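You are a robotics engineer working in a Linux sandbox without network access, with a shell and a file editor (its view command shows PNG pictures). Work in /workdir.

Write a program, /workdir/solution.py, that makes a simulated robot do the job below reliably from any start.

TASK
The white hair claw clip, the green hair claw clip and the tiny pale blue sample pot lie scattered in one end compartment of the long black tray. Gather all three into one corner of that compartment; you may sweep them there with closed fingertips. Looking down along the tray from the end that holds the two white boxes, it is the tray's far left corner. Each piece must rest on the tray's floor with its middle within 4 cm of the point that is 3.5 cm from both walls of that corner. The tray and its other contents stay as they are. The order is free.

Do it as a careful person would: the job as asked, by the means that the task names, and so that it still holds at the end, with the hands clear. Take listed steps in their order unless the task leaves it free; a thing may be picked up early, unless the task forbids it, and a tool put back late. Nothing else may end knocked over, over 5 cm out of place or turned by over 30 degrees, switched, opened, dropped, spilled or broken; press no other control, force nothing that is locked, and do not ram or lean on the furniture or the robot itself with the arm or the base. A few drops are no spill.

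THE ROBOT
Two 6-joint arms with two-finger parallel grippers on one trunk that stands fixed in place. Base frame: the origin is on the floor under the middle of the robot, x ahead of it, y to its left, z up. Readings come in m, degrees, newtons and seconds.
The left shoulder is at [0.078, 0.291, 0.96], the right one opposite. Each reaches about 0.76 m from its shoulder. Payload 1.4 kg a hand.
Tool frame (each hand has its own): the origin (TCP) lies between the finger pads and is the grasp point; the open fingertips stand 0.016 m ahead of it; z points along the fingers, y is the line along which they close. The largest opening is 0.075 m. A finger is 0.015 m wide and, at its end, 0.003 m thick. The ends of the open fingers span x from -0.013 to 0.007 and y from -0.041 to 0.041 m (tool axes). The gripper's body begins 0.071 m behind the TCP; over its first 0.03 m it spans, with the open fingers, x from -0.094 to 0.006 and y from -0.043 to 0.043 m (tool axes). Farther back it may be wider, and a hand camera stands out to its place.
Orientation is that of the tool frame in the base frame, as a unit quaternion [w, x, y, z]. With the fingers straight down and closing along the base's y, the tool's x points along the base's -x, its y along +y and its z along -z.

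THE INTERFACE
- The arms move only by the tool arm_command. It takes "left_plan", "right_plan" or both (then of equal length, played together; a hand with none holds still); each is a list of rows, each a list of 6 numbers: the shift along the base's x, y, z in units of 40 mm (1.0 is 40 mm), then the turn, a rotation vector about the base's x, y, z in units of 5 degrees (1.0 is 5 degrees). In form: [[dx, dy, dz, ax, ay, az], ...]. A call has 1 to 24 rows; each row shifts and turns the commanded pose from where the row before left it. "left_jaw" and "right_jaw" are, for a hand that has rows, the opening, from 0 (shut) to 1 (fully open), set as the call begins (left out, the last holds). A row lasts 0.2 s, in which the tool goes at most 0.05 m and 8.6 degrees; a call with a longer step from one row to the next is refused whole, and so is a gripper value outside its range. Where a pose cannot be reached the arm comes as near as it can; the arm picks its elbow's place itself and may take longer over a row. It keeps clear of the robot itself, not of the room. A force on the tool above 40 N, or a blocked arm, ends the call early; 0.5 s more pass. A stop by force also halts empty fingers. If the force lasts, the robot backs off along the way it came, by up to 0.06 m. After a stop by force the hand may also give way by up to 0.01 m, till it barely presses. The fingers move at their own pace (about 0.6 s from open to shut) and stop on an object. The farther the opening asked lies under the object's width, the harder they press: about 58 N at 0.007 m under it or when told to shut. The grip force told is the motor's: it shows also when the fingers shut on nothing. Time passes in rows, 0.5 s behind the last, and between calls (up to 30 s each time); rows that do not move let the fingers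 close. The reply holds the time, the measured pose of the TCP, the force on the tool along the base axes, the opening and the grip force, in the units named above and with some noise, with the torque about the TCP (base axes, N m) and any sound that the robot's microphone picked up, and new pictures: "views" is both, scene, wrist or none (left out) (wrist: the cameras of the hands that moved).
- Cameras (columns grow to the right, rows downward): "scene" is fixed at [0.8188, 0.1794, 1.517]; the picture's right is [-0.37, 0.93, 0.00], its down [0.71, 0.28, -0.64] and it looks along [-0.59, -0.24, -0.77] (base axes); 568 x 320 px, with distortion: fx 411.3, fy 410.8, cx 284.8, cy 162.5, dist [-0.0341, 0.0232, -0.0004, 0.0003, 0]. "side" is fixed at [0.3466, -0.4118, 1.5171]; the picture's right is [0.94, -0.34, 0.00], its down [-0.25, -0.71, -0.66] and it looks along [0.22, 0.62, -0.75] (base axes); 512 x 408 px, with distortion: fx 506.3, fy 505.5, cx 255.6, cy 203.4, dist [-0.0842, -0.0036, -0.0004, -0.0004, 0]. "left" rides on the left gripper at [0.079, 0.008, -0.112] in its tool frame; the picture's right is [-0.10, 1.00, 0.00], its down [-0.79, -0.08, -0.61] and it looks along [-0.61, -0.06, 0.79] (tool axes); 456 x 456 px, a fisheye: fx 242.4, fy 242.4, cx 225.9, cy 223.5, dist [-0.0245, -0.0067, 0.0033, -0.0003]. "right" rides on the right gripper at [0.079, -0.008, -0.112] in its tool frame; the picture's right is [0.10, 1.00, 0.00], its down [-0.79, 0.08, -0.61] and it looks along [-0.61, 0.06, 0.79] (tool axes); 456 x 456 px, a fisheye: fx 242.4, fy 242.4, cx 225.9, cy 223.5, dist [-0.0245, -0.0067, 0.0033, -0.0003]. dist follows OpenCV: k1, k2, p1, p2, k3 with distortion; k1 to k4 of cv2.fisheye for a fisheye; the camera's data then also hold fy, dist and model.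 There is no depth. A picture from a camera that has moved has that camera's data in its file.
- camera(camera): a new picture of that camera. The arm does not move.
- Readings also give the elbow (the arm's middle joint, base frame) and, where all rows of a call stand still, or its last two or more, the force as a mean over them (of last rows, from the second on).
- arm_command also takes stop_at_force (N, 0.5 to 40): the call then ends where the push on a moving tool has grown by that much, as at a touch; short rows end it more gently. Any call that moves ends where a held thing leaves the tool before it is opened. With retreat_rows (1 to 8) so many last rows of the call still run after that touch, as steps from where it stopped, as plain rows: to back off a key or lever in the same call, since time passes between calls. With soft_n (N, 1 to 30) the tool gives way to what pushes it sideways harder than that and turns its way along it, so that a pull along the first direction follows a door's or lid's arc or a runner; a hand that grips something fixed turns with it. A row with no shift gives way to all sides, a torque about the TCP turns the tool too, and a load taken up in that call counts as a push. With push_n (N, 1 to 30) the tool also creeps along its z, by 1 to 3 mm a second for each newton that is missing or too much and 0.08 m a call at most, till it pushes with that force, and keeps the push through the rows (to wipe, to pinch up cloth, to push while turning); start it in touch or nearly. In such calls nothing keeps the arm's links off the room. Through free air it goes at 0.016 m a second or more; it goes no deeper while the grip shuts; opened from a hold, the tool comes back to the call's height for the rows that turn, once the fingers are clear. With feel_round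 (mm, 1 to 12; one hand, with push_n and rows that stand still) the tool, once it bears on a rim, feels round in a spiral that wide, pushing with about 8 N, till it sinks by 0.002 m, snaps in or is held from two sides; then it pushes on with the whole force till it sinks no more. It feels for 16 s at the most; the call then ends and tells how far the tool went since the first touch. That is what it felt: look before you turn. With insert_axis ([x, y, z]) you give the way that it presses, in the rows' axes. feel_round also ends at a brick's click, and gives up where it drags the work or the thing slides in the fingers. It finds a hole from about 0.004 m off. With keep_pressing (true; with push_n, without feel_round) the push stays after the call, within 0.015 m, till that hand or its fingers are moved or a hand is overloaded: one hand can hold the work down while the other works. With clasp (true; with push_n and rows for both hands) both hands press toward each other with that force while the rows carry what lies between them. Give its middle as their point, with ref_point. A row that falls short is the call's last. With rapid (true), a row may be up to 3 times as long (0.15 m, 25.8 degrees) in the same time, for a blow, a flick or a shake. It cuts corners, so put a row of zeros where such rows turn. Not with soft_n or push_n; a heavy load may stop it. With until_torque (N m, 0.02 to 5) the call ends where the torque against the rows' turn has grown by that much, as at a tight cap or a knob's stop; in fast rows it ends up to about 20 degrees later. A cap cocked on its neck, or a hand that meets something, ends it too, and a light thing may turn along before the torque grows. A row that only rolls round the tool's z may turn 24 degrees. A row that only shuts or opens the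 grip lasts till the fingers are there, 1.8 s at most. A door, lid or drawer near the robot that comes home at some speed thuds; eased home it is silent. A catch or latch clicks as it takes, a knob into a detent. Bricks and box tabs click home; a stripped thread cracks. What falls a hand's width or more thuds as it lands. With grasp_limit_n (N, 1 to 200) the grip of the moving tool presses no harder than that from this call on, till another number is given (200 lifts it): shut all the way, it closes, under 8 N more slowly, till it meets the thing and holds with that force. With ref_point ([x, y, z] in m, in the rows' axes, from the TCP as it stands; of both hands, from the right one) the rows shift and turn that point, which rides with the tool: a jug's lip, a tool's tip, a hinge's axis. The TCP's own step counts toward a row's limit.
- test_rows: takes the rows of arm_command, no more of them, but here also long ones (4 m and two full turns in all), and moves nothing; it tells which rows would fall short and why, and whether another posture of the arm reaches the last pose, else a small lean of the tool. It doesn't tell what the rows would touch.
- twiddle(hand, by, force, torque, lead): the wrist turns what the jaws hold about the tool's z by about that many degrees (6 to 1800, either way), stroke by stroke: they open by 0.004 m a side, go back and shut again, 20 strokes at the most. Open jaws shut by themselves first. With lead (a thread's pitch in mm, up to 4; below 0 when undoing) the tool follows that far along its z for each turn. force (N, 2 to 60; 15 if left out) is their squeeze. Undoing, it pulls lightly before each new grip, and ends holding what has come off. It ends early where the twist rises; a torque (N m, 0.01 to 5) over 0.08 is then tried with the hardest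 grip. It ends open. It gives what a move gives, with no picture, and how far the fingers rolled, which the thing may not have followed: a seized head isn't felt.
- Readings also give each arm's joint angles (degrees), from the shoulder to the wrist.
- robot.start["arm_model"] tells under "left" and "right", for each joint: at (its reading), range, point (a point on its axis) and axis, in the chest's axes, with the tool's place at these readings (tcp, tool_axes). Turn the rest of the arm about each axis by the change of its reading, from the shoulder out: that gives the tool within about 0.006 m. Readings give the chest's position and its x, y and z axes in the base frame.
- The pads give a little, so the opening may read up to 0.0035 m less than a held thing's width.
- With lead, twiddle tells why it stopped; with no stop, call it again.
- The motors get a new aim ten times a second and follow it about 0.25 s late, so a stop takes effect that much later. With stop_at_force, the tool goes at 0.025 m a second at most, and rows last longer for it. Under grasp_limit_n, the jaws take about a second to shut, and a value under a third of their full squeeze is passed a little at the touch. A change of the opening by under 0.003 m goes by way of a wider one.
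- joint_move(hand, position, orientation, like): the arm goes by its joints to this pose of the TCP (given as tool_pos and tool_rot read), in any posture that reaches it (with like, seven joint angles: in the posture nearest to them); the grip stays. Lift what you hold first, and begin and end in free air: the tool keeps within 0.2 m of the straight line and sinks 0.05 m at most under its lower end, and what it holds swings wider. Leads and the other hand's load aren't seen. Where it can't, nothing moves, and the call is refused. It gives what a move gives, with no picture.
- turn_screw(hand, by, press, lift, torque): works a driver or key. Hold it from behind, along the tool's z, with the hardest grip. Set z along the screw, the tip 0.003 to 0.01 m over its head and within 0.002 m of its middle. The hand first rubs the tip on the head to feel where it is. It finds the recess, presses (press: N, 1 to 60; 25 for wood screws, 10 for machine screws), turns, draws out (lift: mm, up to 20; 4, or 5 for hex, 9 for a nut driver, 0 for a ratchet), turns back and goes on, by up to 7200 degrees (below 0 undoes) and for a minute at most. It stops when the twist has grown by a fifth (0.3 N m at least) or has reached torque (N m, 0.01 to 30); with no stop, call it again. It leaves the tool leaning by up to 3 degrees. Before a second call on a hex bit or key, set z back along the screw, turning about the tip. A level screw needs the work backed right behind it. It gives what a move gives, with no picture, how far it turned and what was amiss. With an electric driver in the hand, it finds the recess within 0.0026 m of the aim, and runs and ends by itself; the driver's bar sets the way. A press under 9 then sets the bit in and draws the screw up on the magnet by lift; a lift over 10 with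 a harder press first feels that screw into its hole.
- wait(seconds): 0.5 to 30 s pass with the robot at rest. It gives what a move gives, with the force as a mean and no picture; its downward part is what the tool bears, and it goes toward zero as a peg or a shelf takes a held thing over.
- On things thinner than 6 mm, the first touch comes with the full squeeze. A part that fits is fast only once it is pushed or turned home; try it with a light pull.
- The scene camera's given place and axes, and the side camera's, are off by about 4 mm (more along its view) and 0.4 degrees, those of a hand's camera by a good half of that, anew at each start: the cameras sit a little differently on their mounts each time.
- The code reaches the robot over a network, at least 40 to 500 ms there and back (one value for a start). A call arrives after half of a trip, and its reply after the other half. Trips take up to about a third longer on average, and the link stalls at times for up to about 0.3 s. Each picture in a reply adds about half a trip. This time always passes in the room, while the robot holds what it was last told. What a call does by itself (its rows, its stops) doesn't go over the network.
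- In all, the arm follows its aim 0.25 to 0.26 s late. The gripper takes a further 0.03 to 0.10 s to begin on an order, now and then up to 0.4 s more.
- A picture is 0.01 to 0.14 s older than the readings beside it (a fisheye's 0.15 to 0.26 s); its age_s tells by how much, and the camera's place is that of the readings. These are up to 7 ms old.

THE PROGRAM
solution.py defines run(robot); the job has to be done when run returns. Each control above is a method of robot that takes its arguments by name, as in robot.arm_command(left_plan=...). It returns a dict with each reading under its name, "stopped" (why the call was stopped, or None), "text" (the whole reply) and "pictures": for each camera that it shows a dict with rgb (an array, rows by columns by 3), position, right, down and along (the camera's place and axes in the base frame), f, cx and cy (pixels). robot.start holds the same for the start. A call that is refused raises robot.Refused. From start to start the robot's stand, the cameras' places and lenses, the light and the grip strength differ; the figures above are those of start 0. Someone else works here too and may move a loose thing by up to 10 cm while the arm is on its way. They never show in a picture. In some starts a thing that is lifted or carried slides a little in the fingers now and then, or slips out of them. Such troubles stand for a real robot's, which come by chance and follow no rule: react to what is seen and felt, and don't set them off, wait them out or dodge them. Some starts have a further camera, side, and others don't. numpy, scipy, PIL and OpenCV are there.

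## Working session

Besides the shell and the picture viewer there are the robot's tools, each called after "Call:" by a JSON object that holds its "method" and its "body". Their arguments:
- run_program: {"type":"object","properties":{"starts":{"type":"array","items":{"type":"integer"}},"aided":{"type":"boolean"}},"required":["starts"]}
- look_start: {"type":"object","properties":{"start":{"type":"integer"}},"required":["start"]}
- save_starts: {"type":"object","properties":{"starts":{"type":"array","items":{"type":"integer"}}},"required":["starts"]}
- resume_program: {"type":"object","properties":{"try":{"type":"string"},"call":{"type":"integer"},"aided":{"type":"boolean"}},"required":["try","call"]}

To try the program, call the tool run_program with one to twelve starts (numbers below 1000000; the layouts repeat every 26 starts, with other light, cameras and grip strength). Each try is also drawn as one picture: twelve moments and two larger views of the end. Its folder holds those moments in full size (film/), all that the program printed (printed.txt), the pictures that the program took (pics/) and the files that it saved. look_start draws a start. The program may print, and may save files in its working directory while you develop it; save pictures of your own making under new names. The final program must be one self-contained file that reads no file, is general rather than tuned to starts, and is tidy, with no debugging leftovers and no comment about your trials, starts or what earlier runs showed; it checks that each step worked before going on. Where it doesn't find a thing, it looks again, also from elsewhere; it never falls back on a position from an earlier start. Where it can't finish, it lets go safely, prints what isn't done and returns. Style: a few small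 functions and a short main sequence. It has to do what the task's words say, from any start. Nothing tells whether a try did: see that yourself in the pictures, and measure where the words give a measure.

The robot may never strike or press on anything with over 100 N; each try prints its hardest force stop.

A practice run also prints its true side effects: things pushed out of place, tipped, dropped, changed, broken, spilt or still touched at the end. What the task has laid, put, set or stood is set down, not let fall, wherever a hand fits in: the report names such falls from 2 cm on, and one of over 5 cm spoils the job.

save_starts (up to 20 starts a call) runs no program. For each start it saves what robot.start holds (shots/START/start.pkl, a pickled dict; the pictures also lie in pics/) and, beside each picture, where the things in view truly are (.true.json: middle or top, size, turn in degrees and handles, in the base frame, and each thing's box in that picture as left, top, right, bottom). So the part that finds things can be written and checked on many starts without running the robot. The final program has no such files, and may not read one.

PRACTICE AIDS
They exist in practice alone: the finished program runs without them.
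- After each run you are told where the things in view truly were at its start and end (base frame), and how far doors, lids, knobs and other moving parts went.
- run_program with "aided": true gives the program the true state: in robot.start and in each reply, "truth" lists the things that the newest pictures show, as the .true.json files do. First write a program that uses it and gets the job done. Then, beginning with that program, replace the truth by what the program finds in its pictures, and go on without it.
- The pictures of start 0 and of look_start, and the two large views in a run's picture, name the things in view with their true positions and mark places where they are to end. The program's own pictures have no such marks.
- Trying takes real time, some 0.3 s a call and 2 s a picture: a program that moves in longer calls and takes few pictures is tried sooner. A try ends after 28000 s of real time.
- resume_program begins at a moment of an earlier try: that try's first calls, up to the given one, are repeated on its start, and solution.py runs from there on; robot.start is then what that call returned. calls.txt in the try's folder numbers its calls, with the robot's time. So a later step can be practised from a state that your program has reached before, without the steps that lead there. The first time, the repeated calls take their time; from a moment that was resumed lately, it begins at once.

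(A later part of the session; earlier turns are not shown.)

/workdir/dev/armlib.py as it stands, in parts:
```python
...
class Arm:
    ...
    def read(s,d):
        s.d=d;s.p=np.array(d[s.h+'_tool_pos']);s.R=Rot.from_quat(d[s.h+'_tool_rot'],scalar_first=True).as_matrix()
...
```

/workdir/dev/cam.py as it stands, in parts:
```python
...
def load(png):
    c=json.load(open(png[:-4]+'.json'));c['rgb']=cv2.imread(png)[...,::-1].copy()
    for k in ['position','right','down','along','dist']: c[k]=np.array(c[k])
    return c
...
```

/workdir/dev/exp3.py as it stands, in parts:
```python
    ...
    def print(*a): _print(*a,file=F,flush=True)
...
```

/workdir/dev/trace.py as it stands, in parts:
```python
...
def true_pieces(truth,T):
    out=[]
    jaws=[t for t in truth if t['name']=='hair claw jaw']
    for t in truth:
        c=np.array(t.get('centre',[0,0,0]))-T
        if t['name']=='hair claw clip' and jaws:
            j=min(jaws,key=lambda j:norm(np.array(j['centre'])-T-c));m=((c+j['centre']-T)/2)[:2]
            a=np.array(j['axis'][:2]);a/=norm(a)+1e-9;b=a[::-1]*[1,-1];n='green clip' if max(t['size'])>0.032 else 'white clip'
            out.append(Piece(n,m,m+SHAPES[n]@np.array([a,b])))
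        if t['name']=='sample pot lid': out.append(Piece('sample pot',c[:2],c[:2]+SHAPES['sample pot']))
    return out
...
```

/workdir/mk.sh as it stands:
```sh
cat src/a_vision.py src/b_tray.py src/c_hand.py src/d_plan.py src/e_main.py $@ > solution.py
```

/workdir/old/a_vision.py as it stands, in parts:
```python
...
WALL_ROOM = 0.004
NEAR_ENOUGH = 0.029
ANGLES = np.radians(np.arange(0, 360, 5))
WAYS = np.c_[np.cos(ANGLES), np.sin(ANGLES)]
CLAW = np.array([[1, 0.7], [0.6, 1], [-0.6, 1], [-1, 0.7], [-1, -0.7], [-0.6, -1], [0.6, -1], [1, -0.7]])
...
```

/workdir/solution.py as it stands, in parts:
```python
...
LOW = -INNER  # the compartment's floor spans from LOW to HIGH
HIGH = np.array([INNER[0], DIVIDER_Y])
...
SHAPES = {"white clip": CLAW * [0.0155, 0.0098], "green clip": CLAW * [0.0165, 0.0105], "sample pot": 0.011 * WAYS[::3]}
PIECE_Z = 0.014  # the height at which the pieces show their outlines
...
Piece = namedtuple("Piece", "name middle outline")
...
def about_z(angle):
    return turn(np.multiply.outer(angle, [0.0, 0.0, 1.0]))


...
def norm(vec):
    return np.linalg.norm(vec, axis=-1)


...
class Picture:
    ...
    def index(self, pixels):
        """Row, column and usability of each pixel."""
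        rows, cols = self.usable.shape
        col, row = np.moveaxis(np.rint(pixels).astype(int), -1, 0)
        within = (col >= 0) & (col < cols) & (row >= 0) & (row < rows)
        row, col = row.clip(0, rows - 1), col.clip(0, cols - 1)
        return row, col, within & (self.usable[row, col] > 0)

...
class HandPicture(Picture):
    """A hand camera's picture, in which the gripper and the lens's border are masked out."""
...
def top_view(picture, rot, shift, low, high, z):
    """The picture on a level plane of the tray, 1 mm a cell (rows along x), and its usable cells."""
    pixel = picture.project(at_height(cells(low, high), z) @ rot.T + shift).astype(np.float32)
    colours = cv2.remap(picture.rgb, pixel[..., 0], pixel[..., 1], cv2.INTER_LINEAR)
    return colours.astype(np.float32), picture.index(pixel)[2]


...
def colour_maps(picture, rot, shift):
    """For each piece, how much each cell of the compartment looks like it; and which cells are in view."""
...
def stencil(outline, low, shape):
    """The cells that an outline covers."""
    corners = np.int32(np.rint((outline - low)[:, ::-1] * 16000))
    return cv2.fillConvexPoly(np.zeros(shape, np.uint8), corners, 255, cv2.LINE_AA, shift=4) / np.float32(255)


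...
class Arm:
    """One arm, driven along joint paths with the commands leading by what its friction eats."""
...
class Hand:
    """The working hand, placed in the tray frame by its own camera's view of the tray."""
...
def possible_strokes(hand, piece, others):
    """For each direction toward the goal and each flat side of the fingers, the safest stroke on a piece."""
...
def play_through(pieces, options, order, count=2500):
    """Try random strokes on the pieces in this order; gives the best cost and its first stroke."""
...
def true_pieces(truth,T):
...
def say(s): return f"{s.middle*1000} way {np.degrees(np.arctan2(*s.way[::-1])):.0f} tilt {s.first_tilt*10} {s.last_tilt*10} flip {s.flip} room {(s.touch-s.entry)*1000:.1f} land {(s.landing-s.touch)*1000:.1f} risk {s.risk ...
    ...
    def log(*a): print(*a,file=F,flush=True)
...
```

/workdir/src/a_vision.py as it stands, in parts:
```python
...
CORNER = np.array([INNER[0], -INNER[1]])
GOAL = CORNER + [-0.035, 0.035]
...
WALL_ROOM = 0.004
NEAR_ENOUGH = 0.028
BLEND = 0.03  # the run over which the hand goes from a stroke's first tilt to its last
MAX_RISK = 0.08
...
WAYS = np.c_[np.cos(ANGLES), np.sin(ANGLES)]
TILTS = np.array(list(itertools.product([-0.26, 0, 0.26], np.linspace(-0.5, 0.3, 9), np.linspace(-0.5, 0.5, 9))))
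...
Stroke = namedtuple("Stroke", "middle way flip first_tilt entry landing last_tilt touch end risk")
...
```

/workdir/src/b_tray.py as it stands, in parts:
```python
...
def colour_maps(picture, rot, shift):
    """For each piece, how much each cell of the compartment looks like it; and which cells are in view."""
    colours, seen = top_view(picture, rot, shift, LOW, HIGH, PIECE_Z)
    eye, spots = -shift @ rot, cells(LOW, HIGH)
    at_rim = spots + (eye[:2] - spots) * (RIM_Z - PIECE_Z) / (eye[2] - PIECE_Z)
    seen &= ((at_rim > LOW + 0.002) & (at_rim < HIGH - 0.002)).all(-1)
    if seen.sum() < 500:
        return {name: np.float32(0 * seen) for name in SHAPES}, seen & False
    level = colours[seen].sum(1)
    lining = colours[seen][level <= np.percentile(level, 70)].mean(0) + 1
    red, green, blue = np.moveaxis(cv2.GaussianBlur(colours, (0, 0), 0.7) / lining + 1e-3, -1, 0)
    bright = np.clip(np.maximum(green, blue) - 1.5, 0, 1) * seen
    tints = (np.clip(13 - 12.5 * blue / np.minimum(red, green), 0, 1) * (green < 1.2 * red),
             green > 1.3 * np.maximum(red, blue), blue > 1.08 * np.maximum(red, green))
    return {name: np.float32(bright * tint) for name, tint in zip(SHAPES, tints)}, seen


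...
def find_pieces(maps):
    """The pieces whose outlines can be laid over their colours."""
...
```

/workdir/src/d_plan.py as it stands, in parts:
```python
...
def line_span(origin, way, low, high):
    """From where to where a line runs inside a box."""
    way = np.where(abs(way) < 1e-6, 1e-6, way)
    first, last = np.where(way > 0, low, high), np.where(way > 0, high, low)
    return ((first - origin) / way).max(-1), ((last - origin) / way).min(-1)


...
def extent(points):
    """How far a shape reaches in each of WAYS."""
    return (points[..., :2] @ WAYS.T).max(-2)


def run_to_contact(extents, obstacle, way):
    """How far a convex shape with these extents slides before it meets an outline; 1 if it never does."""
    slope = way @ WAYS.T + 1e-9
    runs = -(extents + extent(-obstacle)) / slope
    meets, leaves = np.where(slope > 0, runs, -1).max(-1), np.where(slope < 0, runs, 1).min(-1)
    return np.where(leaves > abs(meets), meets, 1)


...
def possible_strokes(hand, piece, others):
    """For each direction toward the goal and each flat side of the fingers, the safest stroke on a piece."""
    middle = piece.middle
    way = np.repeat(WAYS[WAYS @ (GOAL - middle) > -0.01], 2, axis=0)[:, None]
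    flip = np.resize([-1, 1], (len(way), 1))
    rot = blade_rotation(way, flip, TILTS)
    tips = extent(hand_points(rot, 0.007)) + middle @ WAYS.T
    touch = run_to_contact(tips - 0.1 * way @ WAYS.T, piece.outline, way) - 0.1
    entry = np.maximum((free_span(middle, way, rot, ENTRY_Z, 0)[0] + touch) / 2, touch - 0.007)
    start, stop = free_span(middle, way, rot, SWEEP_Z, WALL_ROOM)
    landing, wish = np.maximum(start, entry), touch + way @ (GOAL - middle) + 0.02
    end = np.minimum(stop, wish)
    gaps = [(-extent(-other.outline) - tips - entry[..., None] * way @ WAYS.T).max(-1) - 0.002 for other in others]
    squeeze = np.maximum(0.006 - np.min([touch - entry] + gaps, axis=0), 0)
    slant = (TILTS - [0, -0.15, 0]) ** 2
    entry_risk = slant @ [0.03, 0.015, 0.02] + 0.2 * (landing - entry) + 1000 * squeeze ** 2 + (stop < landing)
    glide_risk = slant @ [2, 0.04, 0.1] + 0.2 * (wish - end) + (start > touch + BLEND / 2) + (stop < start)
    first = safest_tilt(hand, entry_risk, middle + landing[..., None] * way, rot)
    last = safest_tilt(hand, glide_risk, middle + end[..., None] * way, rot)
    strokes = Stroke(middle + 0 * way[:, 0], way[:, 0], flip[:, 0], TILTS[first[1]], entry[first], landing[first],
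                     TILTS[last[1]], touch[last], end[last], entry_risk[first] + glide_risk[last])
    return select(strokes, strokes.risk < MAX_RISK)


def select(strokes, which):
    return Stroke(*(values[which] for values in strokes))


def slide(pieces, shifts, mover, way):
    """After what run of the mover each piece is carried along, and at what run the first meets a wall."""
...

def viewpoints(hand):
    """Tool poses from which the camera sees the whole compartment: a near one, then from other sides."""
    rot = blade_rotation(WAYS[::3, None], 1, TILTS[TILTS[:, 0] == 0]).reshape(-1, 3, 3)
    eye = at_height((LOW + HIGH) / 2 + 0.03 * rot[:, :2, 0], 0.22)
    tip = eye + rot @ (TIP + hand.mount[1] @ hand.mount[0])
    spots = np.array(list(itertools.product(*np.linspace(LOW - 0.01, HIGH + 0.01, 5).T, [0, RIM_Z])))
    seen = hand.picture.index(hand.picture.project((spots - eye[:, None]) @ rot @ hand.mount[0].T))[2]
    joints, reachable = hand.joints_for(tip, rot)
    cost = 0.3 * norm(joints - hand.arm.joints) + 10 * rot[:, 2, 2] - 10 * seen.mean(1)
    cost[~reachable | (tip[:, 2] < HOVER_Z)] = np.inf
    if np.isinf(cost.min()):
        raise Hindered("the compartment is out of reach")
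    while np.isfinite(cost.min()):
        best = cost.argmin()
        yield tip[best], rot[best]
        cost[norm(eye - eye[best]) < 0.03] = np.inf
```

View /tmp/m.png

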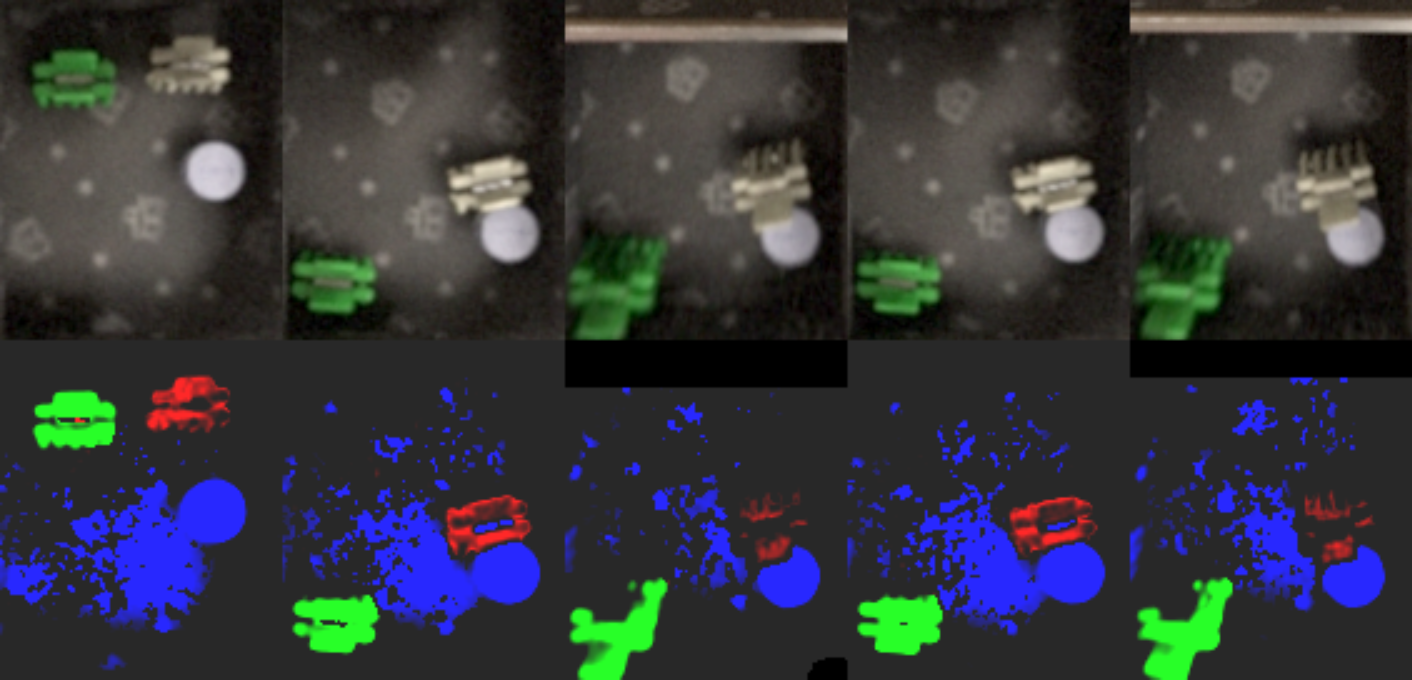

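```bash
cd /workdir && cat > dev/collect.py <<'E'
import pickle,glob
V=[]
for f in sorted(glob.glob('runs/*/log.pkl')):
    if int(f[5:8])<6: continue
    for k,l in enumerate(pickle.load(open(f,'rb'))):
        if not isinstance(l,dict) or 'cam' not in l: continue
        if 'tag' not in l: l['tag']='view' if l['jaw']==0 else 'hover' if l['pace']==0.02 else ''
        if '008_start8' in f and k>39: continue
        if l['tag'] in('view','hover') and 'truth' in l['d']: l['id']=f'{f[5:-8]}:{k}';V.append(l)
pickle.dump(V,open('dev/views.pkl','wb'));print(len(V))
E
python dev/collect.py; cat > dev/t16.py <<'E'
exec(open('solution.py').read())
V=pickle.load(open('dev/views.pkl','rb'))
first={};last={}
for l in V:
    if l['tag']=='view': first.setdefault(l['id'].split(':')[0],l);last[l['id'].split(':')[0]]=l
def tile(l):
    P=HandPicture(l['d'],l['side']);maps,seen=colour_maps(P,*l['cam']);c,_=top_view(P,*l['cam'],LOW,HIGH,PIECE_Z)
    lev=cv2.GaussianBlur(c[...,::2].mean(2),(0,0),1.2)+3
    bg=cv2.morphologyEx(np.where(seen,lev,255).astype(np.float32),cv2.MORPH_OPEN,cv2.getStructuringElement(cv2.MORPH_ELLIPSE,(35,35)))
    con=np.log2(lev/bg)*seen
    fl=seen&(con<0.7);ref=c[fl&(lev>np.percentile(lev[fl],70))].mean(0)
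    o=[]
    for p in sorted(true_pieces(l['d']['truth'],l['T']),key=lambda p:p.name):
        s=stencil(p.outline,LOW,seen.shape)>.9;m=c[s].mean(0)/ref;o.append(f"{p.name[0]} con {np.median(con[s]):.1f} b/r {m[2]/m[0]:.2f} g/r {m[1]/m[0]:.2f}")
    print(l['id'],ref,*o)
    return np.vstack([255*(c/255)**.7,np.dstack([con.clip(0,2)*127]*3)])
rows=[np.hstack([tile(l) for l in d.values()]) for d in(first,last)]
cv2.imwrite('/tmp/m.png',cv2.resize(np.vstack(rows)[...,::-1].astype(np.uint8),None,fx=1.2,fy=1.2))
E
python dev/t16.py
```

```text
143
006_start2:1 [48.9 43.9 40.4] g con 0.8 b/r 1.05 g/r 2.69 s con 2.2 b/r 1.25 g/r 1.04 w con 2.2 b/r 0.91 g/r 1.00
006_start3:1 [46.8 47.2 47.6] g con 0.7 b/r 1.08 g/r 2.74 s con 2.3 b/r 1.20 g/r 1.01 w con 2.1 b/r 0.88 g/r 0.97
006_start4:1 [35.2 35.1 36.5] g con 0.8 b/r 0.98 g/r 2.74 s con 2.8 b/r 1.19 g/r 1.03 w con 2.1 b/r 0.84 g/r 0.97
006_start5:1 [49.5 50.7 49.7] g con 0.6 b/r 1.08 g/r 2.72 s con 2.2 b/r 1.19 g/r 1.00 w con 2.1 b/r 0.89 g/r 0.96
006_start6:1 [46.8 47.8 44.2] g con 0.7 b/r 1.06 g/r 2.67 s con 2.3 b/r 1.22 g/r 1.01 w con 2.1 b/r 0.90 g/r 0.97
006_start7:1 [48.4 46.2 42.6] g con 0.7 b/r 1.06 g/r 2.64 s con 2.4 b/r 1.23 g/r 1.02 w con 2.0 b/r 0.90 g/r 0.98
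008_start10:1 [54.2 56.7 55.9] g con 0.8 b/r 1.07 g/r 2.58 s con 2.2 b/r 1.18 g/r 1.00 w con 2.1 b/r 0.89 g/r 0.97
008_start11:1 [58.4 59.2 58.3] g con 0.5 b/r 1.06 g/r 2.50 s con 2.8 b/r 1.20 g/r 1.00 w con 2.2 b/r 0.89 g/r 0.96
008_start12:1 [50.  52.  54.1] g con 0.6 b/r 1.04 g/r 2.41 s con 3.4 b/r 1.18 g/r 1.02 w con 2.0 b/r 0.85 g/r 0.98
008_start13:1 [54.  53.5 53.2] g con 0.8 b/r 1.07 g/r 2.63 s con 2.2 b/r 1.19 g/r 1.02 w con 2.1 b/r 0.89 g/r 0.98
008_start14:1 [59.8 59.8 57.4] g con 0.7 b/r 1.06 g/r 2.57 s con 2.1 b/r 1.20 g/r 1.01 w con 2.0 b/r 0.89 g/r 0.97
008_start15:1 [52.5 52.3 52.6] g con 0.7 b/r 1.07 g/r 2.61 s con 2.2 b/r 1.20 g/r 1.01 w con 1.9 b/r 0.88 g/r 0.97
008_start8:1 [61.8 57.3 51.9] g con 0.4 b/r 0.96 g/r 2.31 s con 2.8 b/r 1.23 g/r 1.04 w con 1.9 b/r 0.88 g/r 0.99
008_start9:1 [49.8 49.6 44. ] g con 0.6 b/r 1.05 g/r 2.66 s con 2.2 b/r 1.24 g/r 1.02 w con 2.2 b/r 0.91 g/r 0.99
006_start2:57 [52.1 47.6 43.1] g con 1.5 b/r 1.05 g/r 2.66 s con 4.4 b/r 1.25 g/r 1.02 w con 2.7 b/r 0.92 g/r 0.99
006_start3:64 [48.3 48.4 48.8] g con 1.4 b/r 1.08 g/r 2.73 s con 3.9 b/r 1.22 g/r 1.03 w con 1.7 b/r 0.90 g/r 0.99
006_start4:44 [36.5 36.3 37.6] g con 1.2 b/r 1.11 g/r 3.06 s con 3.3 b/r 1.21 g/r 1.04 w con 1.5 b/r 0.89 g/r 1.01
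006_start5:54 [48.2 47.5 47.7] g con 1.4 b/r 1.07 g/r 2.72 s con 4.4 b/r 1.23 g/r 1.05 w con 1.6 b/r 0.90 g/r 1.00
006_start6:65 [44.2 43.8 41.2] g con 1.5 b/r 1.07 g/r 2.73 s con 4.4 b/r 1.25 g/r 1.05 w con 1.7 b/r 0.91 g/r 1.00
006_start7:55 [50.2 46.8 44. ] g con 1.9 b/r 1.06 g/r 2.65 s con 4.1 b/r 1.25 g/r 1.05 w con 1.7 b/r 0.92 g/r 1.01
008_start10:72 [54.4 55.3 55.6] g con 1.5 b/r 1.07 g/r 2.72 s con 2.3 b/r 1.18 g/r 1.04 w con 2.3 b/r 0.90 g/r 1.01
008_start11:73 [71.2 70.8 70.9] g con 0.7 b/r 1.07 g/r 2.46 s con 2.6 b/r 1.21 g/r 1.03 w con 1.6 b/r 0.91 g/r 0.99
008_start12:45 [42.6 43.6 45.8] g con 1.5 b/r 1.05 g/r 2.66 s con 3.9 b/r 1.20 g/r 1.04 w con 1.4 b/r 0.89 g/r 1.00
008_start13:46 [54.2 52.3 52.7] g con 1.9 b/r 1.09 g/r 2.83 s con 3.0 b/r 1.21 g/r 1.04 w con 1.7 b/r 0.91 g/r 1.01
008_start14:52 [53.9 52.3 51.6] g con 1.3 b/r 0.94 g/r 1.41 s con 2.1 b/r 1.20 g/r 1.04 w con 2.2 b/r 0.91 g/r 1.01
008_start15:85 [50.6 48.7 50.2] g con 2.1 b/r 1.07 g/r 2.67 s con 3.9 b/r 1.21 g/r 1.05 w con 1.6 b/r 0.90 g/r 1.01
008_start8:38 [51.6 47.1 42.2] g con 1.0 b/r 1.05 g/r 2.72 s con 2.9 b/r 1.26 g/r 1.05 w con 2.2 b/r 0.94 g/r 1.02
008_start9:45 [50.6 50.  44.7] g con 1.8 b/r 1.06 g/r 2.76 s con 3.4 b/r 1.23 g/r 1.02 w con 1.5 b/r 0.91 g/r 0.99
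```

View /tmp/m.png

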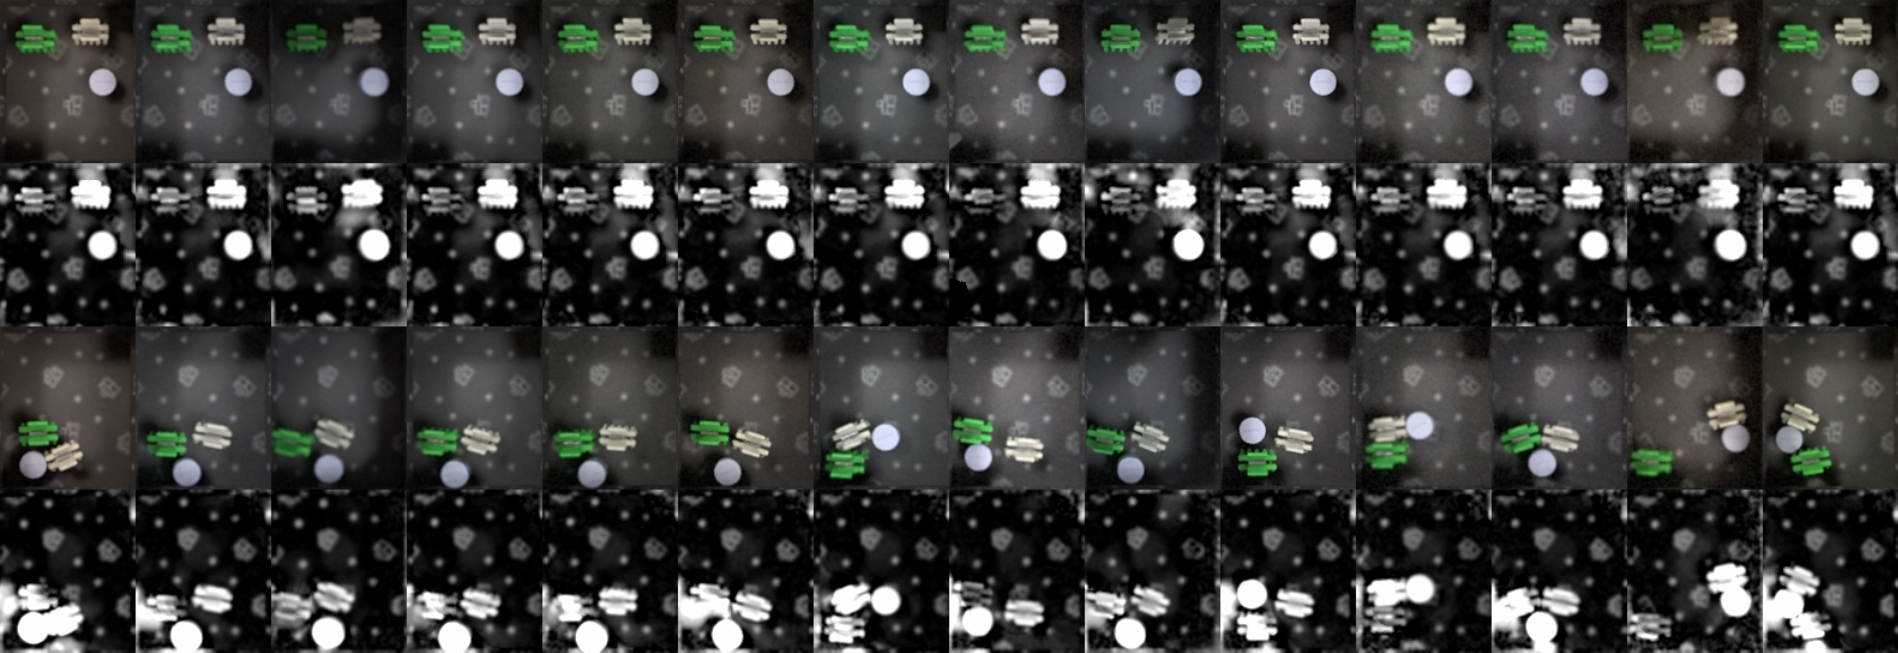

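```bash
cd /workdir && python - <<'E'
p='src/b_tray.py';s=open(p).read()
a=s.index("    level = colours[seen].sum(1)");b=s.index("    return {name: np.float32(bright")
s=s[:a]+'''    colours = cv2.GaussianBlur(colours, (0, 0), 0.8) + 1
    level = colours.sum(2)
    lit_floor = seen & (level >= np.median(level[seen])) & (level <= np.percentile(level[seen], 80))
    red, green, blue = np.moveaxis(colours / np.median(colours[lit_floor], axis=0), -1, 0)
    surroundings = cv2.morphologyEx(level, cv2.MORPH_OPEN, cv2.getStructuringElement(cv2.MORPH_ELLIPSE, (35, 35)))
    pale = np.clip(3 * green - 3.3, 0, 1) * np.clip(2 * level / surroundings - 3, 0, 1) * (green < 1.25 * red)
    blueness = 2 * blue / (red + green)
    maps = (pale * np.clip(13 - 12.5 * blueness, 0, 1), (green > 0.6) & (green > 1.4 * np.maximum(red, blue)),
            pale * (blueness > 1.09))
    return {name: np.float32(likeness * seen) for name, likeness in zip(SHAPES, maps)}, seen
'''+s[s.index("\n",b)+1:]
open(p,'w').write(s)
p='dev/trace.py';s=open(p).read()
s=s.replace("j=min(jaws,key=lambda j:norm(np.array(j['centre'])-T-c))","j=min(jaws,key=lambda j:abs(max(j['size'])-max(t['size'])))")
open(p,'w').write(s)
E
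sh mk.sh dev/trace.py; cat > dev/t15.py <<'E'
exec(open('solution.py').read())
V=pickle.load(open('dev/views.pkl','rb'))
for tag in('view','hover'):
  E={}
  for l in V:
    if l['tag']!=tag: continue
    P=HandPicture(l['d'],l['side']);maps,seen=colour_maps(P,*l['cam']);F=find_pieces(maps)
    T=[t for t in l['d']['truth'] if t['name']=='lift-out tray'];T=np.r_[T[0]['centre'][:2],.803] if T else l['T']
    if sum('hair claw' in t['name'] for t in l['d']['truth'])%2: continue
    for p in true_pieces(l['d']['truth'],T):
        i=p.name;st=stencil(p.outline,LOW,seen.shape);vis=(st*seen).sum()/st.sum();cov=(st*maps[i]).sum()/max((st*seen).sum(),1)
        f=[f for f in F if p.name in f.name]
        ang=0
        if f and 'clip' in i: ang=(np.degrees(np.arctan2(*(f[0].outline[1]-f[0].outline[2]))-np.arctan2(*(p.outline[1]-p.outline[2])))+90)%180-90
        false=cv2.blur(maps[i]*(cv2.dilate(st,np.ones((15,15)))==0),(23,23)).max()
        E.setdefault(p.name,[]).append(np.r_[(f[0].middle-p.middle)*1000 if f else [np.nan]*2,ang,vis*100,cov*100 if vis>0.6 else np.nan,false*100])
        e=E[p.name][-1]
        if e[4]<45 or norm(e[:2])>(5 if tag=='view' else 9): print('  ',l['id'],i,e)
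  for n,e in E.items(): e=np.array(e);print(tag,n,len(e),'missed',np.isnan(e[:,0]).sum(),np.nanmin(e,0),np.nanmean(e,0),np.nanmax(e,0))
E
python dev/t15.py
```

```text
Traceback (most recent call last):
  File "/workdir/dev/t15.py", line 10, in <module>
    for p in true_pieces(l['d']['truth'],T):
             ~~~~~~~~~~~^^^^^^^^^^^^^^^^^^^
  File "<string>", line 769, in true_pieces
  File "<string>", line 769, in <lambda>
KeyError: 'size'
```

```bash
cd /workdir && python - <<'E'
import pickle
V=pickle.load(open('dev/views.pkl','rb'))
for t in V[0]['d']['truth']:
    if 'claw' in t['name']: print(t)
p='dev/trace.py';s=open(p).read()
s=s.replace("abs(max(j['size'])-max(t['size']))","norm((np.array(j['centre'])-T-c)[:2]-0.0105*np.array([-np.sin(np.radians(t['yaw'])),np.cos(np.radians(t['yaw']))]))")
open(p,'w').write(s)
E
sh mk.sh dev/trace.py; python dev/t15.py
```

```text
{'name': 'hair claw clip', 'centre': [0.509, -0.095, 0.816], 'size': [0.033, 0.01, 0.025], 'yaw': -90.0, 'tilt': 0, 'foot_top_z': [0.803, 0.828]}
{'name': 'hair claw clip', 'centre': [0.503, -0.049, 0.815], 'size': [0.031, 0.009, 0.024], 'yaw': -90.0, 'tilt': 0, 'foot_top_z': [0.803, 0.827]}
{'name': 'hair claw jaw', 'centre': [0.52, -0.095, 0.813], 'moves': 'turns', 'axis': [0.0, -1.0, 0.0], 'pivot': [0.514, -0.095, 0.82], 'now': -0.0, 'shut_open': [0.0, 50.0]}
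{'name': 'hair claw jaw', 'centre': [0.513, -0.049, 0.812], 'moves': 'turns', 'axis': [0.0, -1.0, 0.0], 'pivot': [0.508, -0.049, 0.819], 'now': -0.0, 'shut_open': [0.0, 50.0]}
view green clip 78 missed 0 [ -1.4  -1.  -14.6 100.   82.8   0. ] [ -0.3   0.5  -1.1 100.   90.8   0. ] [  0.6   1.    7.3 100.   99.3   0. ]
view white clip 78 missed 0 [ -1.9  -1.5  -8.1 100.   71.2   0.4] [ -0.2  -0.4  -0.8 100.   84.6   4.6] [  1.1   1.    5.  100.   93.2  11.4]
view sample pot 78 missed 0 [ -1.9  -0.5   0.  100.   89.6   0. ] [ -0.3   0.    0.  100.   96.9   0. ] [  1.1   1.5   0.  100.  100.    0.6]
   006_start5:2 sample pot [ -5.9  -6.5   0.  100.   40.1   0. ]
hover green clip 65 missed 2 [ -1.4  -6.5 -82.9   0.   69.9   0. ] [  1.2   2.1 -22.1  90.5  82.1   3. ] [  5.6   8.   86.1 100.   96.6  27.4]
hover white clip 65 missed 7 [ -1.9  -6.5 -71.5   0.   64.4   0.4] [ 1.3 -0.4  4.1 86.2 80.6  4.4] [  4.1   7.5  57.7 100.   94.9  15.4]
hover sample pot 65 missed 1 [-5.9 -6.5  0.   9.7 40.1  0. ] [-0.1 -0.3  0.  96.8 90.5  0.1] [  3.1   1.5   0.  100.   99.7   2.6]
```

```bash
cd /workdir && cat > dev/pl.py <<'E'
import json,sys
exec(open('solution.py').read())
def setup(s):
    class R: start=pickle.load(open(f'shots/{s}/start.pkl','rb'))
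    truth=json.load(open(f'shots/{s}/pics/000_scene.true.json'))['things']
    T=np.array([t for t in truth if t['name']=='lift-out tray'][0]['centre']);T[2]=.803
    mid=T+np.r_[(LOW+HIGH)/2,0]
    arm,idle=sorted([Arm(R,h) for h in('left','right')],key=lambda a:norm(a.points[0]-mid))
    return Hand(arm,(np.eye(3),T))
def mk(*spec):
    return [Piece(n,np.array(v[:2])/1000,np.array(v[:2])/1000+SHAPES[n]@about_z(np.radians(v[2] if len(v)>2 else 90))[:2,:2].T) for n,v in zip(SHAPES,spec)]
E
cat > dev/t17.py <<'E'
exec(open('dev/pl.py').read())
hand=setup(11);P=mk((-42,-99),(-37,-144),(-15,-137))
O=[possible_strokes(hand,p,P[:i]+P[i+1:]) for i,p in enumerate(P)]
for p,o in zip(P,O): print(p.name,[(round(np.degrees(np.arctan2(w[1],w[0]))),int(f),round(r*1000)) for w,f,r in zip(o.way,o.flip,o.risk)])
for L in(1,2,3):
    for order in itertools.permutations(range(3),L):
        c,s=play_through(P,O,order);print(order,round(c*1000),say(s))
for s in range(4):
  hand=setup(s);P=mk((-42,-99),(-36,-144),(0,-89));print(s)
  O=[possible_strokes(hand,p,P[:i]+P[i+1:]) for i,p in enumerate(P)]
  for p,o in zip(P,O): print(p.name,' '.join(f"{round(np.degrees(np.arctan2(w[1],w[0])))}{'+' if f>0 else ''}:{round(r*1000)}" for w,f,r in zip(o.way,o.flip,o.risk) if w[0]>-.1 and w[1]<.2))
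E
python dev/t17.py
```

```text
white clip [(0, -1, 21), (5, -1, 21), (10, -1, 23), (10, 1, 11), (15, -1, 23), (15, 1, 11), (20, -1, 22), (20, 1, 14), (25, -1, 23), (25, 1, 10), (30, -1, 34), (35, -1, 35), (40, -1, 35), (45, -1, 34), (45, 1, 9), (50, -1, 39), (50, 1, 11), (55, 1, 20), (60, 1, 25), (65, 1, 25), (-125, -1, 4), (-125, 1, 8), (-120, -1, 4), (-120, 1, 10), (-115, -1, 4), (-110, -1, 5), (-105, -1, 5), (-100, -1, 5), (-95, -1, 5), (-90, -1, 5), (-85, -1, 4), (-80, -1, 4), (-75, -1, 7), (-70, -1, 11), (-65, -1, 14), (-55, -1, 39), (-50, -1, 51), (-40, -1, 54), (-5, -1, 25)]
green clip [(0, -1, 3), (5, -1, 5), (15, -1, 5), (80, 1, 13), (85, 1, 11), (90, 1, 10), (95, 1, 15), (100, 1, 12), (-90, -1, 68), (-75, -1, 65), (-70, -1, 27), (-65, -1, 33), (-60, -1, 31), (-55, -1, 30), (-50, -1, 28), (-45, -1, 24), (-40, -1, 18), (-35, -1, 18), (-30, -1, 17), (-25, -1, 17), (-20, -1, 15), (-15, -1, 12), (-10, -1, 10), (-5, -1, 6)]
sample pot [(85, 1, 63), (90, 1, 35), (95, 1, 17), (-105, -1, 6), (-100, -1, 6), (-95, -1, 6), (-90, -1, 6), (-85, -1, 8), (-80, -1, 13), (-75, -1, 21), (-70, -1, 26), (-65, -1, 35), (-60, -1, 35), (-55, -1, 44), (-50, -1, 63)]
(0,) 371 [-42. -99.] way -5 tilt [ 2.6  1.  -3.8] [ 0.  -2.  -3.8] flip -1 room 6.1 land -3.5 risk 25 -> [  35.6 -105.8]
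(1,) 224 [ -37. -144.] way 0 tilt [0. 0. 0.] [ 0. -3.  0.] flip -1 room 5.7 land -1.9 risk 3 -> [  18.6 -144. ]
(2,) 474 [ -15. -137.] way -90 tilt [ 0.   0.  -2.5] [ 0.   1.  -1.2] flip -1 room 6.5 land -6.5 risk 6 -> [ -15.  -141.4]
(0, 1) 129 [-42. -99.] way -80 tilt [ 0.   2.  -1.2] [ 0.  -1.  -1.2] flip -1 room 7.9 land -7.1 risk 4 -> [ -38.6 -118.1]
(0, 2) 392 [-42. -99.] way -5 tilt [ 2.6  1.  -3.8] [ 0.  -2.  -3.8] flip -1 room 6.1 land -3.5 risk 25 -> [  36.7 -105.9]
(1, 0) 131 [ -37. -144.] way 5 tilt [ 0.   1.  -2.5] [ 0.  -3.  -1.2] flip -1 room 6.7 land -6.3 risk 5 -> [  27.4 -138.4]
(1, 2) 300 [ -37. -144.] way 0 tilt [0. 0. 0.] [ 0. -3.  0.] flip -1 room 5.7 land -1.9 risk 3 -> [  18.1 -144. ]
(2, 0) 370 [ -15. -137.] way 90 tilt [2.6 3.  2.5] [ 0. -3.  0.] flip 1 room 9.7 land -9.7 risk 35 -> [ -15.  -124.6]
(2, 1) 243 [ -15. -137.] way -90 tilt [ 0.   0.  -2.5] [ 0.   1.  -1.2] flip -1 room 6.5 land -6.5 risk 6 -> [ -15.  -149.9]
(0, 1, 2) 210 [-42. -99.] way -80 tilt [ 0.   2.  -1.2] [ 0.  -1.  -1.2] flip -1 room 7.9 land -7.1 risk 4 -> [ -38.6 -118.1]
(0, 2, 1) 152 [-42. -99.] way -85 tilt [ 0.   2.  -1.2] [ 0.  -1.  -1.2] flip -1 room 8.2 land -8.2 risk 4 -> [ -40.3 -118. ]
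(1, 0, 2) 224 [ -37. -144.] way 0 tilt [0. 0. 0.] [ 0. -3.  0.] flip -1 room 5.7 land -1.9 risk 3 -> [  18.6 -144. ]
(1, 2, 0) 224 [ -37. -144.] way 0 tilt [0. 0. 0.] [ 0. -3.  0.] flip -1 room 5.7 land -1.9 risk 3 -> [  24. -144.]
(2, 0, 1) 147 [ -15. -137.] way -95 tilt [ 0.   0.  -2.5] [ 0.   1.  -1.2] flip -1 room 6.5 land -6.5 risk 6 -> [ -16.  -148.7]
(2, 1, 0) 163 [ -15. -137.] way -90 tilt [ 0.   0.  -2.5] [ 0.   1.  -1.2] flip -1 room 6.5 land -6.5 risk 6 -> [ -15.  -145.5]
0
white clip 0+:7 5+:10 10+:18 -95:2 -90:2 -85:2 -80:3 -10+:15 -5:10 -5+:12
green clip 0+:9 5+:17 10+:19 -90:66 -85:78 -80:78 -75:64 -70:34 -65:28 -60:28 -55:28 -50:25 -50+:47 -45:21 -45+:32 -40:15 -40+:25 -35:10 -35+:20 -30:9 -30+:19 -25:9 -25+:18 -20:8 -20+:17 -15:5 -15+:16 -10:3 -10+:13 -5:7 -5+:9
sample pot 0+:1 5+:1 10+:1 -95:14 -90:12 -85:12 -80:13 -75:13 -70:12 -65:21 -60:20 -60+:13 -55:20 -55+:6 -50:19 -50+:5 -45:30 -45+:4 -40+:4 -35+:4 -30+:4 -25:21 -25+:3 -20:22 -20+:3 -15:19 -15+:3 -10:18 -10+:2 -5+:1
1
white clip 0:12 0+:16 5:8 5+:5 10:15 10+:11 -95:3 -90:2 -85:2 -80:4 -75:6 -70:10 -65:12 -60:19 -55:24 -50:27 -45:39 -40:31 -35:47 -30:38 -25:45 -10:22 -5:24
green clip 0:1 0+:11 5:2 5+:8 10:2 10+:10 -90:66 -85:79 -80:79 -75:65 -70:36 -65:31 -60:28 -55:28 -50:23 -45:19 -40:14 -35:11 -30:11 -25:10 -20:9 -15:6 -10:3 -5:2
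sample pot 0:8 0+:9 5:7 5+:0 10:7 10+:0 -95:8 -90:8 -85:8 -80:10 -75:12 -70:12 -65:12 -60:12 -55:12 -50:11 -45:19 -40:18 -35:18 -30:19 -25:19 -20:19 -15:10 -10:9 -5:8
2
white clip -95:9 -90:7 -85:13 -80:15
green clip 0:9 5:5 -90:70 -75:75 -70:46 -65:40 -60:40 -55:42 -50:38 -45:35 -40:28 -35:18 -30:18 -25:17 -20:14 -15:12 -10:21 -5:16
sample pot 0:10 0+:4 5:9 5+:1 10:10 10+:1 -95:19 -90:19 -85:20 -80:21 -75:21 -70:21 -65:32 -60:32 -55:31 -50:31 -45:31 -40:31 -35:30 -30:31 -25:30 -15:21 -10:20 -5:18
3
white clip 0:21 5:21 5+:15 10:23 10+:11 -95:5 -90:5 -85:4 -80:4 -75:7 -70:11 -65:14 -55:39 -50:51 -40:54 -5:25
green clip 0:2 5:5 -90:68 -85:80 -80:79 -75:65 -70:36 -65:31 -60:31 -55:33 -50:28 -45:24 -40:20 -35:16 -30:16 -25:16 -20:14 -15:12 -10:9 -5:4
sample pot 0:9 5:8 5+:9 10:8 10+:1 -95:11 -90:14 -85:13 -80:14 -75:14 -70:19 -65:21 -60:20 -55:20 -50:19 -45:19 -40:19 -35:18 -30:19 -25:19 -20:19 -15:17 -10:18 -5:9
```

```bash
cd /workdir && python - <<'E'
p='src/d_plan.py';s=open(p).read()
a=s.index("def select(");b=s.index("def viewpoints")
s=s[:a]+'''def slide(pieces, mover, way):
    """After what run of one piece each is carried along, and at what run the first meets a wall."""
    runs = np.array([[0 if a is b else max(run_to_contact(extent(a.outline) + 0.002, b.outline, way), 0)
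                      for b in pieces] for a in pieces])
    carried = (runs[mover][:, None] + runs).min(0)
    to_wall = [line_span(0, way, np.minimum(LOW - piece.outline.min(0), -0.002),
                         np.maximum(HIGH - piece.outline.max(0), 0.002))[1] for piece in pieces]
    return carried, (carried + to_wall).min()


def disorder(middles):
    """A cost that falls as the pieces come near the goal and, there, as they pack into the corner."""
    return (0.3 * norm(middles - CORNER) + np.interp(norm(middles - GOAL), [0.02, 0.033], [0, 0.06])).sum(-1)


def plan_stroke(hand, pieces):
    """The stroke on a stray piece that gains most at the least risk, or None."""
    middles, plans = np.array([piece.middle for piece in pieces]), []
    for mover, piece in enumerate(pieces):
        if norm(piece.middle - GOAL) < NEAR_ENOUGH:
            continue
        for stroke in possible_strokes(hand, piece, pieces[:mover] + pieces[mover + 1:]):
            way = about_z(DRIFT * stroke.last_tilt[2])[:2, :2] @ stroke.way
            carried, jam = slide(pieces, mover, way)
            shortest = max(stroke.landing - stroke.touch, 0.006)
            for run in np.arange(shortest, min(stroke.end - stroke.touch, jam - 0.006), 0.002):
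                moved = (run - carried).clip(0)
                gain = disorder(middles) - disorder(middles + np.outer(moved, way))
                if gain > 0.001:
                    worth = gain - stroke.risk - 0.6 * (moved.sum() - run)
                    plans.append((worth, stroke._replace(end=stroke.touch + run)))
    return max(plans, key=lambda plan: plan[0], default=(0, None))[1]


'''+s[b:]
s=s.replace("way = np.repeat(WAYS[WAYS @ (GOAL - middle) > -0.01], 2, axis=0)[:, None]","way = np.repeat(WAYS[(WAYS * np.sign(CORNER) > -0.3).all(1)], 2, axis=0)[:, None]")
s=s.replace("""    strokes = Stroke(middle + 0 * way[:, 0], way[:, 0], flip[:, 0], TILTS[first[1]], entry[first], landing[first],
                     TILTS[last[1]], touch[last], end[last], entry_risk[first] + glide_risk[last])
    return select(strokes, strokes.risk < MAX_RISK)
""","""    rows = zip(way[:, 0], flip[:, 0], TILTS[first[1]], entry[first], landing[first],
               TILTS[last[1]], touch[last], end[last], entry_risk[first] + glide_risk[last])
    return [Stroke(middle, *row) for row in rows if row[-1] < MAX_RISK]
""")
s=s.replace("For each direction toward the goal","For each direction toward the corner")
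open(p,'w').write(s)
p='src/a_vision.py';s=open(p).read()
s=s.replace("NEAR_ENOUGH = 0.028\n","NEAR_ENOUGH = 0.029\nDRIFT = -0.18  # how far a piece veers to the left for each unit that the hand leans that way\n")
open(p,'w').write(s)
E
sh mk.sh dev/trace.py; cat >> dev/pl.py <<'E'
def simulate(P,s,rng):
    """crude contact sim: mover follows blade with drift+noise, others resolved by least penetration"""
    i=int(np.argmin([norm(p.middle-s.middle) for p in P]))
    way=about_z(DRIFT*s.last_tilt[2]+rng.normal()*0.04)[:2,:2]@s.way
    run=max(s.end-s.touch+rng.normal(-0.002,0.002),0);M=np.array([p.middle for p in P]);S=[p.outline-p.middle for p in P]
    S[i]=S[i]@about_z(rng.normal()*0.15)[:2,:2];X=[extent(x) for x in S];N=[extent(-x) for x in S]
    for _ in range(int(run/0.001)):
        M[i]+=0.001*way
        for a,b in [(i,j) for j in range(len(P)) if j!=i]+[(a,b) for a,b in itertools.permutations(range(len(P)),2) if i not in(a,b) and (M[b]-M[a])@way>0]:
            pen=X[a]+N[b]+(M[a]-M[b])@WAYS.T;k=pen.argmin()
            if pen[k]>0: d=WAYS[k]+0.6*way;M[b]+=pen[k]*d/max(d@WAYS[k],.3)
        for k in range(len(P)): M[k]=np.clip(M[k],LOW-S[k].min(0),HIGH-S[k].max(0))
    return [Piece(p.name,m,m+x) for p,m,x in zip(P,M,S)]
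def episode(hand,P,rng,verbose=True):
    for k in range(10):
        t=time.time();s=plan_stroke(hand,P)
        if s is None: break
        if verbose: print('  ',say(s),round(time.time()-t,1))
        P=simulate(P,s,rng)
    return k,P
E
cat > dev/t8.py <<'E'
exec(open('dev/pl.py').read())
rng=np.random.default_rng(0)
for s in range(4):
    hand=setup(s)
    for r in range(2):
        k,P=episode(hand,mk(*(np.array([(-42,-99),(-36,-144),(0,-89)])+rng.normal(size=(3,2)))),rng)
        print(s,k,[(p.name,(p.middle*1000).round().tolist(),round(norm(p.middle-GOAL)*1000)) for p in P])
E
python dev/t8.py
```

```text
   [ -0.5 -88.6] way -50 tilt [ 0.   1.  -2.5] [ 0.  -2.  -1.2] flip 1 room 5.8 land -5.3 risk 6 -> [  49.6 -148.4] 3.0
   [ -35.4 -143.9] way -10 tilt [0.  1.  1.2] [ 0.  -2.   1.2] flip -1 room 7.3 land -6.3 risk 3 -> [  27.7 -155. ] 1.9
   [-41.9 -99.1] way -10 tilt [0.  1.  3.8] [ 0.  -2.   2.5] flip 1 room 4.5 land -2.0 risk 14 -> [  36.9 -113. ] 0.9
0 3 [('white clip', [31.0, -123.0], 17), ('green clip', [23.0, -158.0], 21), ('sample pot', [53.0, -144.0], 21)]
   [  1.  -89.1] way -55 tilt [ 0.   1.  -1.2] [ 0.  -2.  -1.2] flip 1 room 5.6 land -2.6 risk 5 -> [  45.8 -153. ] 3.0
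   [ -36.3 -143.6] way -10 tilt [0.  1.  1.2] [ 0.  -2.   1.2] flip -1 room 6.9 land -5.3 risk 3 -> [  24.7 -154.4] 2.0
   [-42.7 -99.5] way -10 tilt [0.  1.  3.8] [ 0.  -2.   2.5] flip 1 room 4.1 land -1.2 risk 16 -> [  40.  -114.1] 1.0
0 3 [('white clip', [36.0, -120.0], 20), ('green clip', [23.0, -153.0], 17), ('sample pot', [48.0, -146.0], 17)]
   [ -36.2 -143.5] way -5 tilt [ 0.   1.  -1.2] [ 0. -2.  0.] flip -1 room 7.0 land -4.9 risk 2 -> [  47.5 -150.8] 2.8
   [  0.2 -88.6] way -75 tilt [-2.6  2.  -1.2] [ 0.  -2.  -2.5] flip -1 room 6.4 land -6.2 risk 12 -> [  16.8 -150.5] 2.1
   [-43.  -99.2] way 5 tilt [ 0.   2.  -1.2] [ 0. -2.  0.] flip 1 room 5.2 land -4.8 risk 7 -> [ 48.6 -91.2] 0.9
   [ 47.1 -86.4] way -100 tilt [ 2.6  2.  -3.8] [ 0.   1.  -3.8] flip -1 room 1.0 land 4.8 risk 49 -> [  41.9 -116. ] 0.8
1 4 [('white clip', [44.0, -116.0], 26), ('green clip', [44.0, -153.0], 17), ('sample pot', [21.0, -144.0], 12)]
   [ -35.6 -145.2] way -5 tilt [0.  0.  1.2] [ 0. -2.  0.] flip -1 room 6.4 land -3.2 risk 2 -> [  48.  -152.5] 3.2
   [ -0.  -88.3] way -75 tilt [-2.6  2.  -1.2] [ 0.  -2.  -2.5] flip -1 room 6.3 land -5.9 risk 13 -> [  17.6 -154. ] 2.3
   [-40.2 -97.7] way -20 tilt [ 2.6  1.  -2.5] [ 0.   0.  -3.8] flip -1 room 3.5 land 0.9 risk 23 -> [  38.7 -126.4] 1.0
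1 3 [('white clip', [35.0, -121.0], 19), ('green clip', [46.0, -157.0], 21), ('sample pot', [21.0, -148.0], 15)]
   [ -36.3 -142.4] way 5 tilt [ 0.   0.  -1.2] [ 0.  -3.  -1.2] flip -1 room 5.2 land -1.5 risk 5 -> [  51.4 -134.7] 3.0
   [  1.3 -88.4] way -75 tilt [ 0.   2.  -3.8] [ 0.  -1.  -3.8] flip -1 room 5.2 land -5.2 risk 22 -> [  20.  -157.9] 2.0
   [-42.5 -98.7] way -90 tilt [ 0.   3.  -1.2] [ 0.   1.  -1.2] flip -1 room 7.7 land -7.7 risk 7 -> [ -42.5 -152.7] 0.9
   [ -44.  -148.6] way -10 tilt [ 0.   0.  -1.2] [ 0.  -1.  -1.2] flip -1 room 1.1 land 7.8 risk 44 -> [ -14.7 -153.8] 0.8
   [ -13.4 -153.3] way 5 tilt [ 0. -2.  0.] [ 0. -4.  0.] flip -1 room 6.8 land -6.8 risk 3 -> [   2.6 -151.9] 1.2
2 5 [('white clip', [-0.0, -152.0], 36), ('green clip', [50.0, -141.0], 17), ('sample pot', [26.0, -152.0], 14)]
   [ -35.4 -142.7] way 5 tilt [ 0.   0.  -1.2] [ 0.  -3.  -1.2] flip -1 room 5.6 land -2.4 risk 4 -> [  50.3 -135.2] 2.9
   [ -0.8 -87.3] way -70 tilt [-2.6  1.  -3.8] [ 0.  -1.  -3.8] flip -1 room 5.3 land -1.6 risk 24 -> [  25.2 -158.7] 2.0
   [-43.3 -98.4] way -90 tilt [ 0.   3.  -1.2] [ 0.   1.  -1.2] flip -1 room 7.6 land -7.6 risk 7 -> [ -43.3 -152.4] 0.9
   [ -41.8 -148.3] way -10 tilt [ 2.6  0.  -1.2] [ 0.  -1.  -1.2] flip -1 room 1.4 land 5.0 risk 30 -> [  -8.3 -154.3] 1.0
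   [  -9.5 -155.2] way 15 tilt [ 0.  -1.   1.2] [ 0.  -4.   1.2] flip -1 room 7.2 land -2.5 risk 5 -> [   7.8 -150.5] 1.1
   [   3.1 -152.2] way 5 tilt [ 0. -2.  0.] [ 0. -4.  0.] flip -1 room 6.8 land -6.8 risk 3 -> [   9.1 -151.6] 1.3
   [   5.1 -152.1] way -25 tilt [ 0.  -2.  -1.2] [ 0.  -3.  -1.2] flip -1 room 6.9 land -6.9 risk 6 -> [  12.4 -155.5] 1.1
2 7 [('white clip', [10.0, -155.0], 27), ('green clip', [51.0, -134.0], 19), ('sample pot', [31.0, -157.0], 17)]
   [ -35.8 -143.3] way 0 tilt [0. 0. 0.] [ 0. -3.  0.] flip -1 room 6.3 land -3.1 risk 2 -> [  50.2 -143.3] 3.1
   [ -0.8 -87.6] way -75 tilt [ 0.   2.  -3.8] [ 0.   0.  -2.5] flip -1 room 4.7 land -4.3 risk 17 -> [  17.4 -155.2] 2.1
   [-41.9 -99.1] way -80 tilt [ 0.   2.  -1.2] [ 0.  -1.  -1.2] flip -1 room 8.0 land -7.7 risk 4 -> [ -32.5 -152.3] 0.9
   [ -34.8 -149.6] way 5 tilt [ 0.   0.  -1.2] [ 0. -3.  0.] flip -1 room 6.9 land -4.6 risk 2 -> [   1.1 -146.4] 1.1
   [  -0.8 -148.5] way -40 tilt [ 0.  -2.  -1.2] [ 0.  -3.  -1.2] flip -1 room 6.9 land -6.9 risk 4 -> [   3.8 -152.4] 1.2
   [  -0.  -149.2] way -40 tilt [ 0.  -2.  -1.2] [ 0.  -3.  -1.2] flip -1 room 6.9 land -6.9 risk 4 -> [   4.6 -153.1] 1.2
3 6 [('white clip', [5.0, -153.0], 31), ('green clip', [49.0, -141.0], 16), ('sample pot', [26.0, -153.0], 15)]
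   [ -34.8 -146.4] way -5 tilt [ 0.   1.  -1.2] [ 0. -3.  0.] flip -1 room 7.5 land -6.1 risk 2 -> [  46.8 -153.5] 3.0
   [  1.2 -88.7] way -75 tilt [ 0.   2.  -3.8] [ 0.   0.  -2.5] flip -1 room 5.3 land -5.3 risk 15 -> [  17.8 -150.5] 2.0
   [-41.  -97.6] way -80 tilt [ 0.   2.  -1.2] [ 0.  -1.  -1.2] flip -1 room 7.2 land -6.6 risk 4 -> [ -31.2 -152.7] 1.0
   [ -31.  -148.6] way 10 tilt [0. 0. 0.] [ 0.  -2.  -1.2] flip -1 room 6.1 land -0.6 risk 3 -> [   4.5 -142.4] 1.1
   [   2.4 -142.4] way 15 tilt [ 0. -2.  0.] [ 0. -3.  0.] flip -1 room 6.9 land -6.9 risk 1 -> [   8.2 -140.8] 1.3
3 5 [('white clip', [5.0, -142.0], 28), ('green clip', [49.0, -152.0], 20), ('sample pot', [27.0, -146.0], 8)]
```

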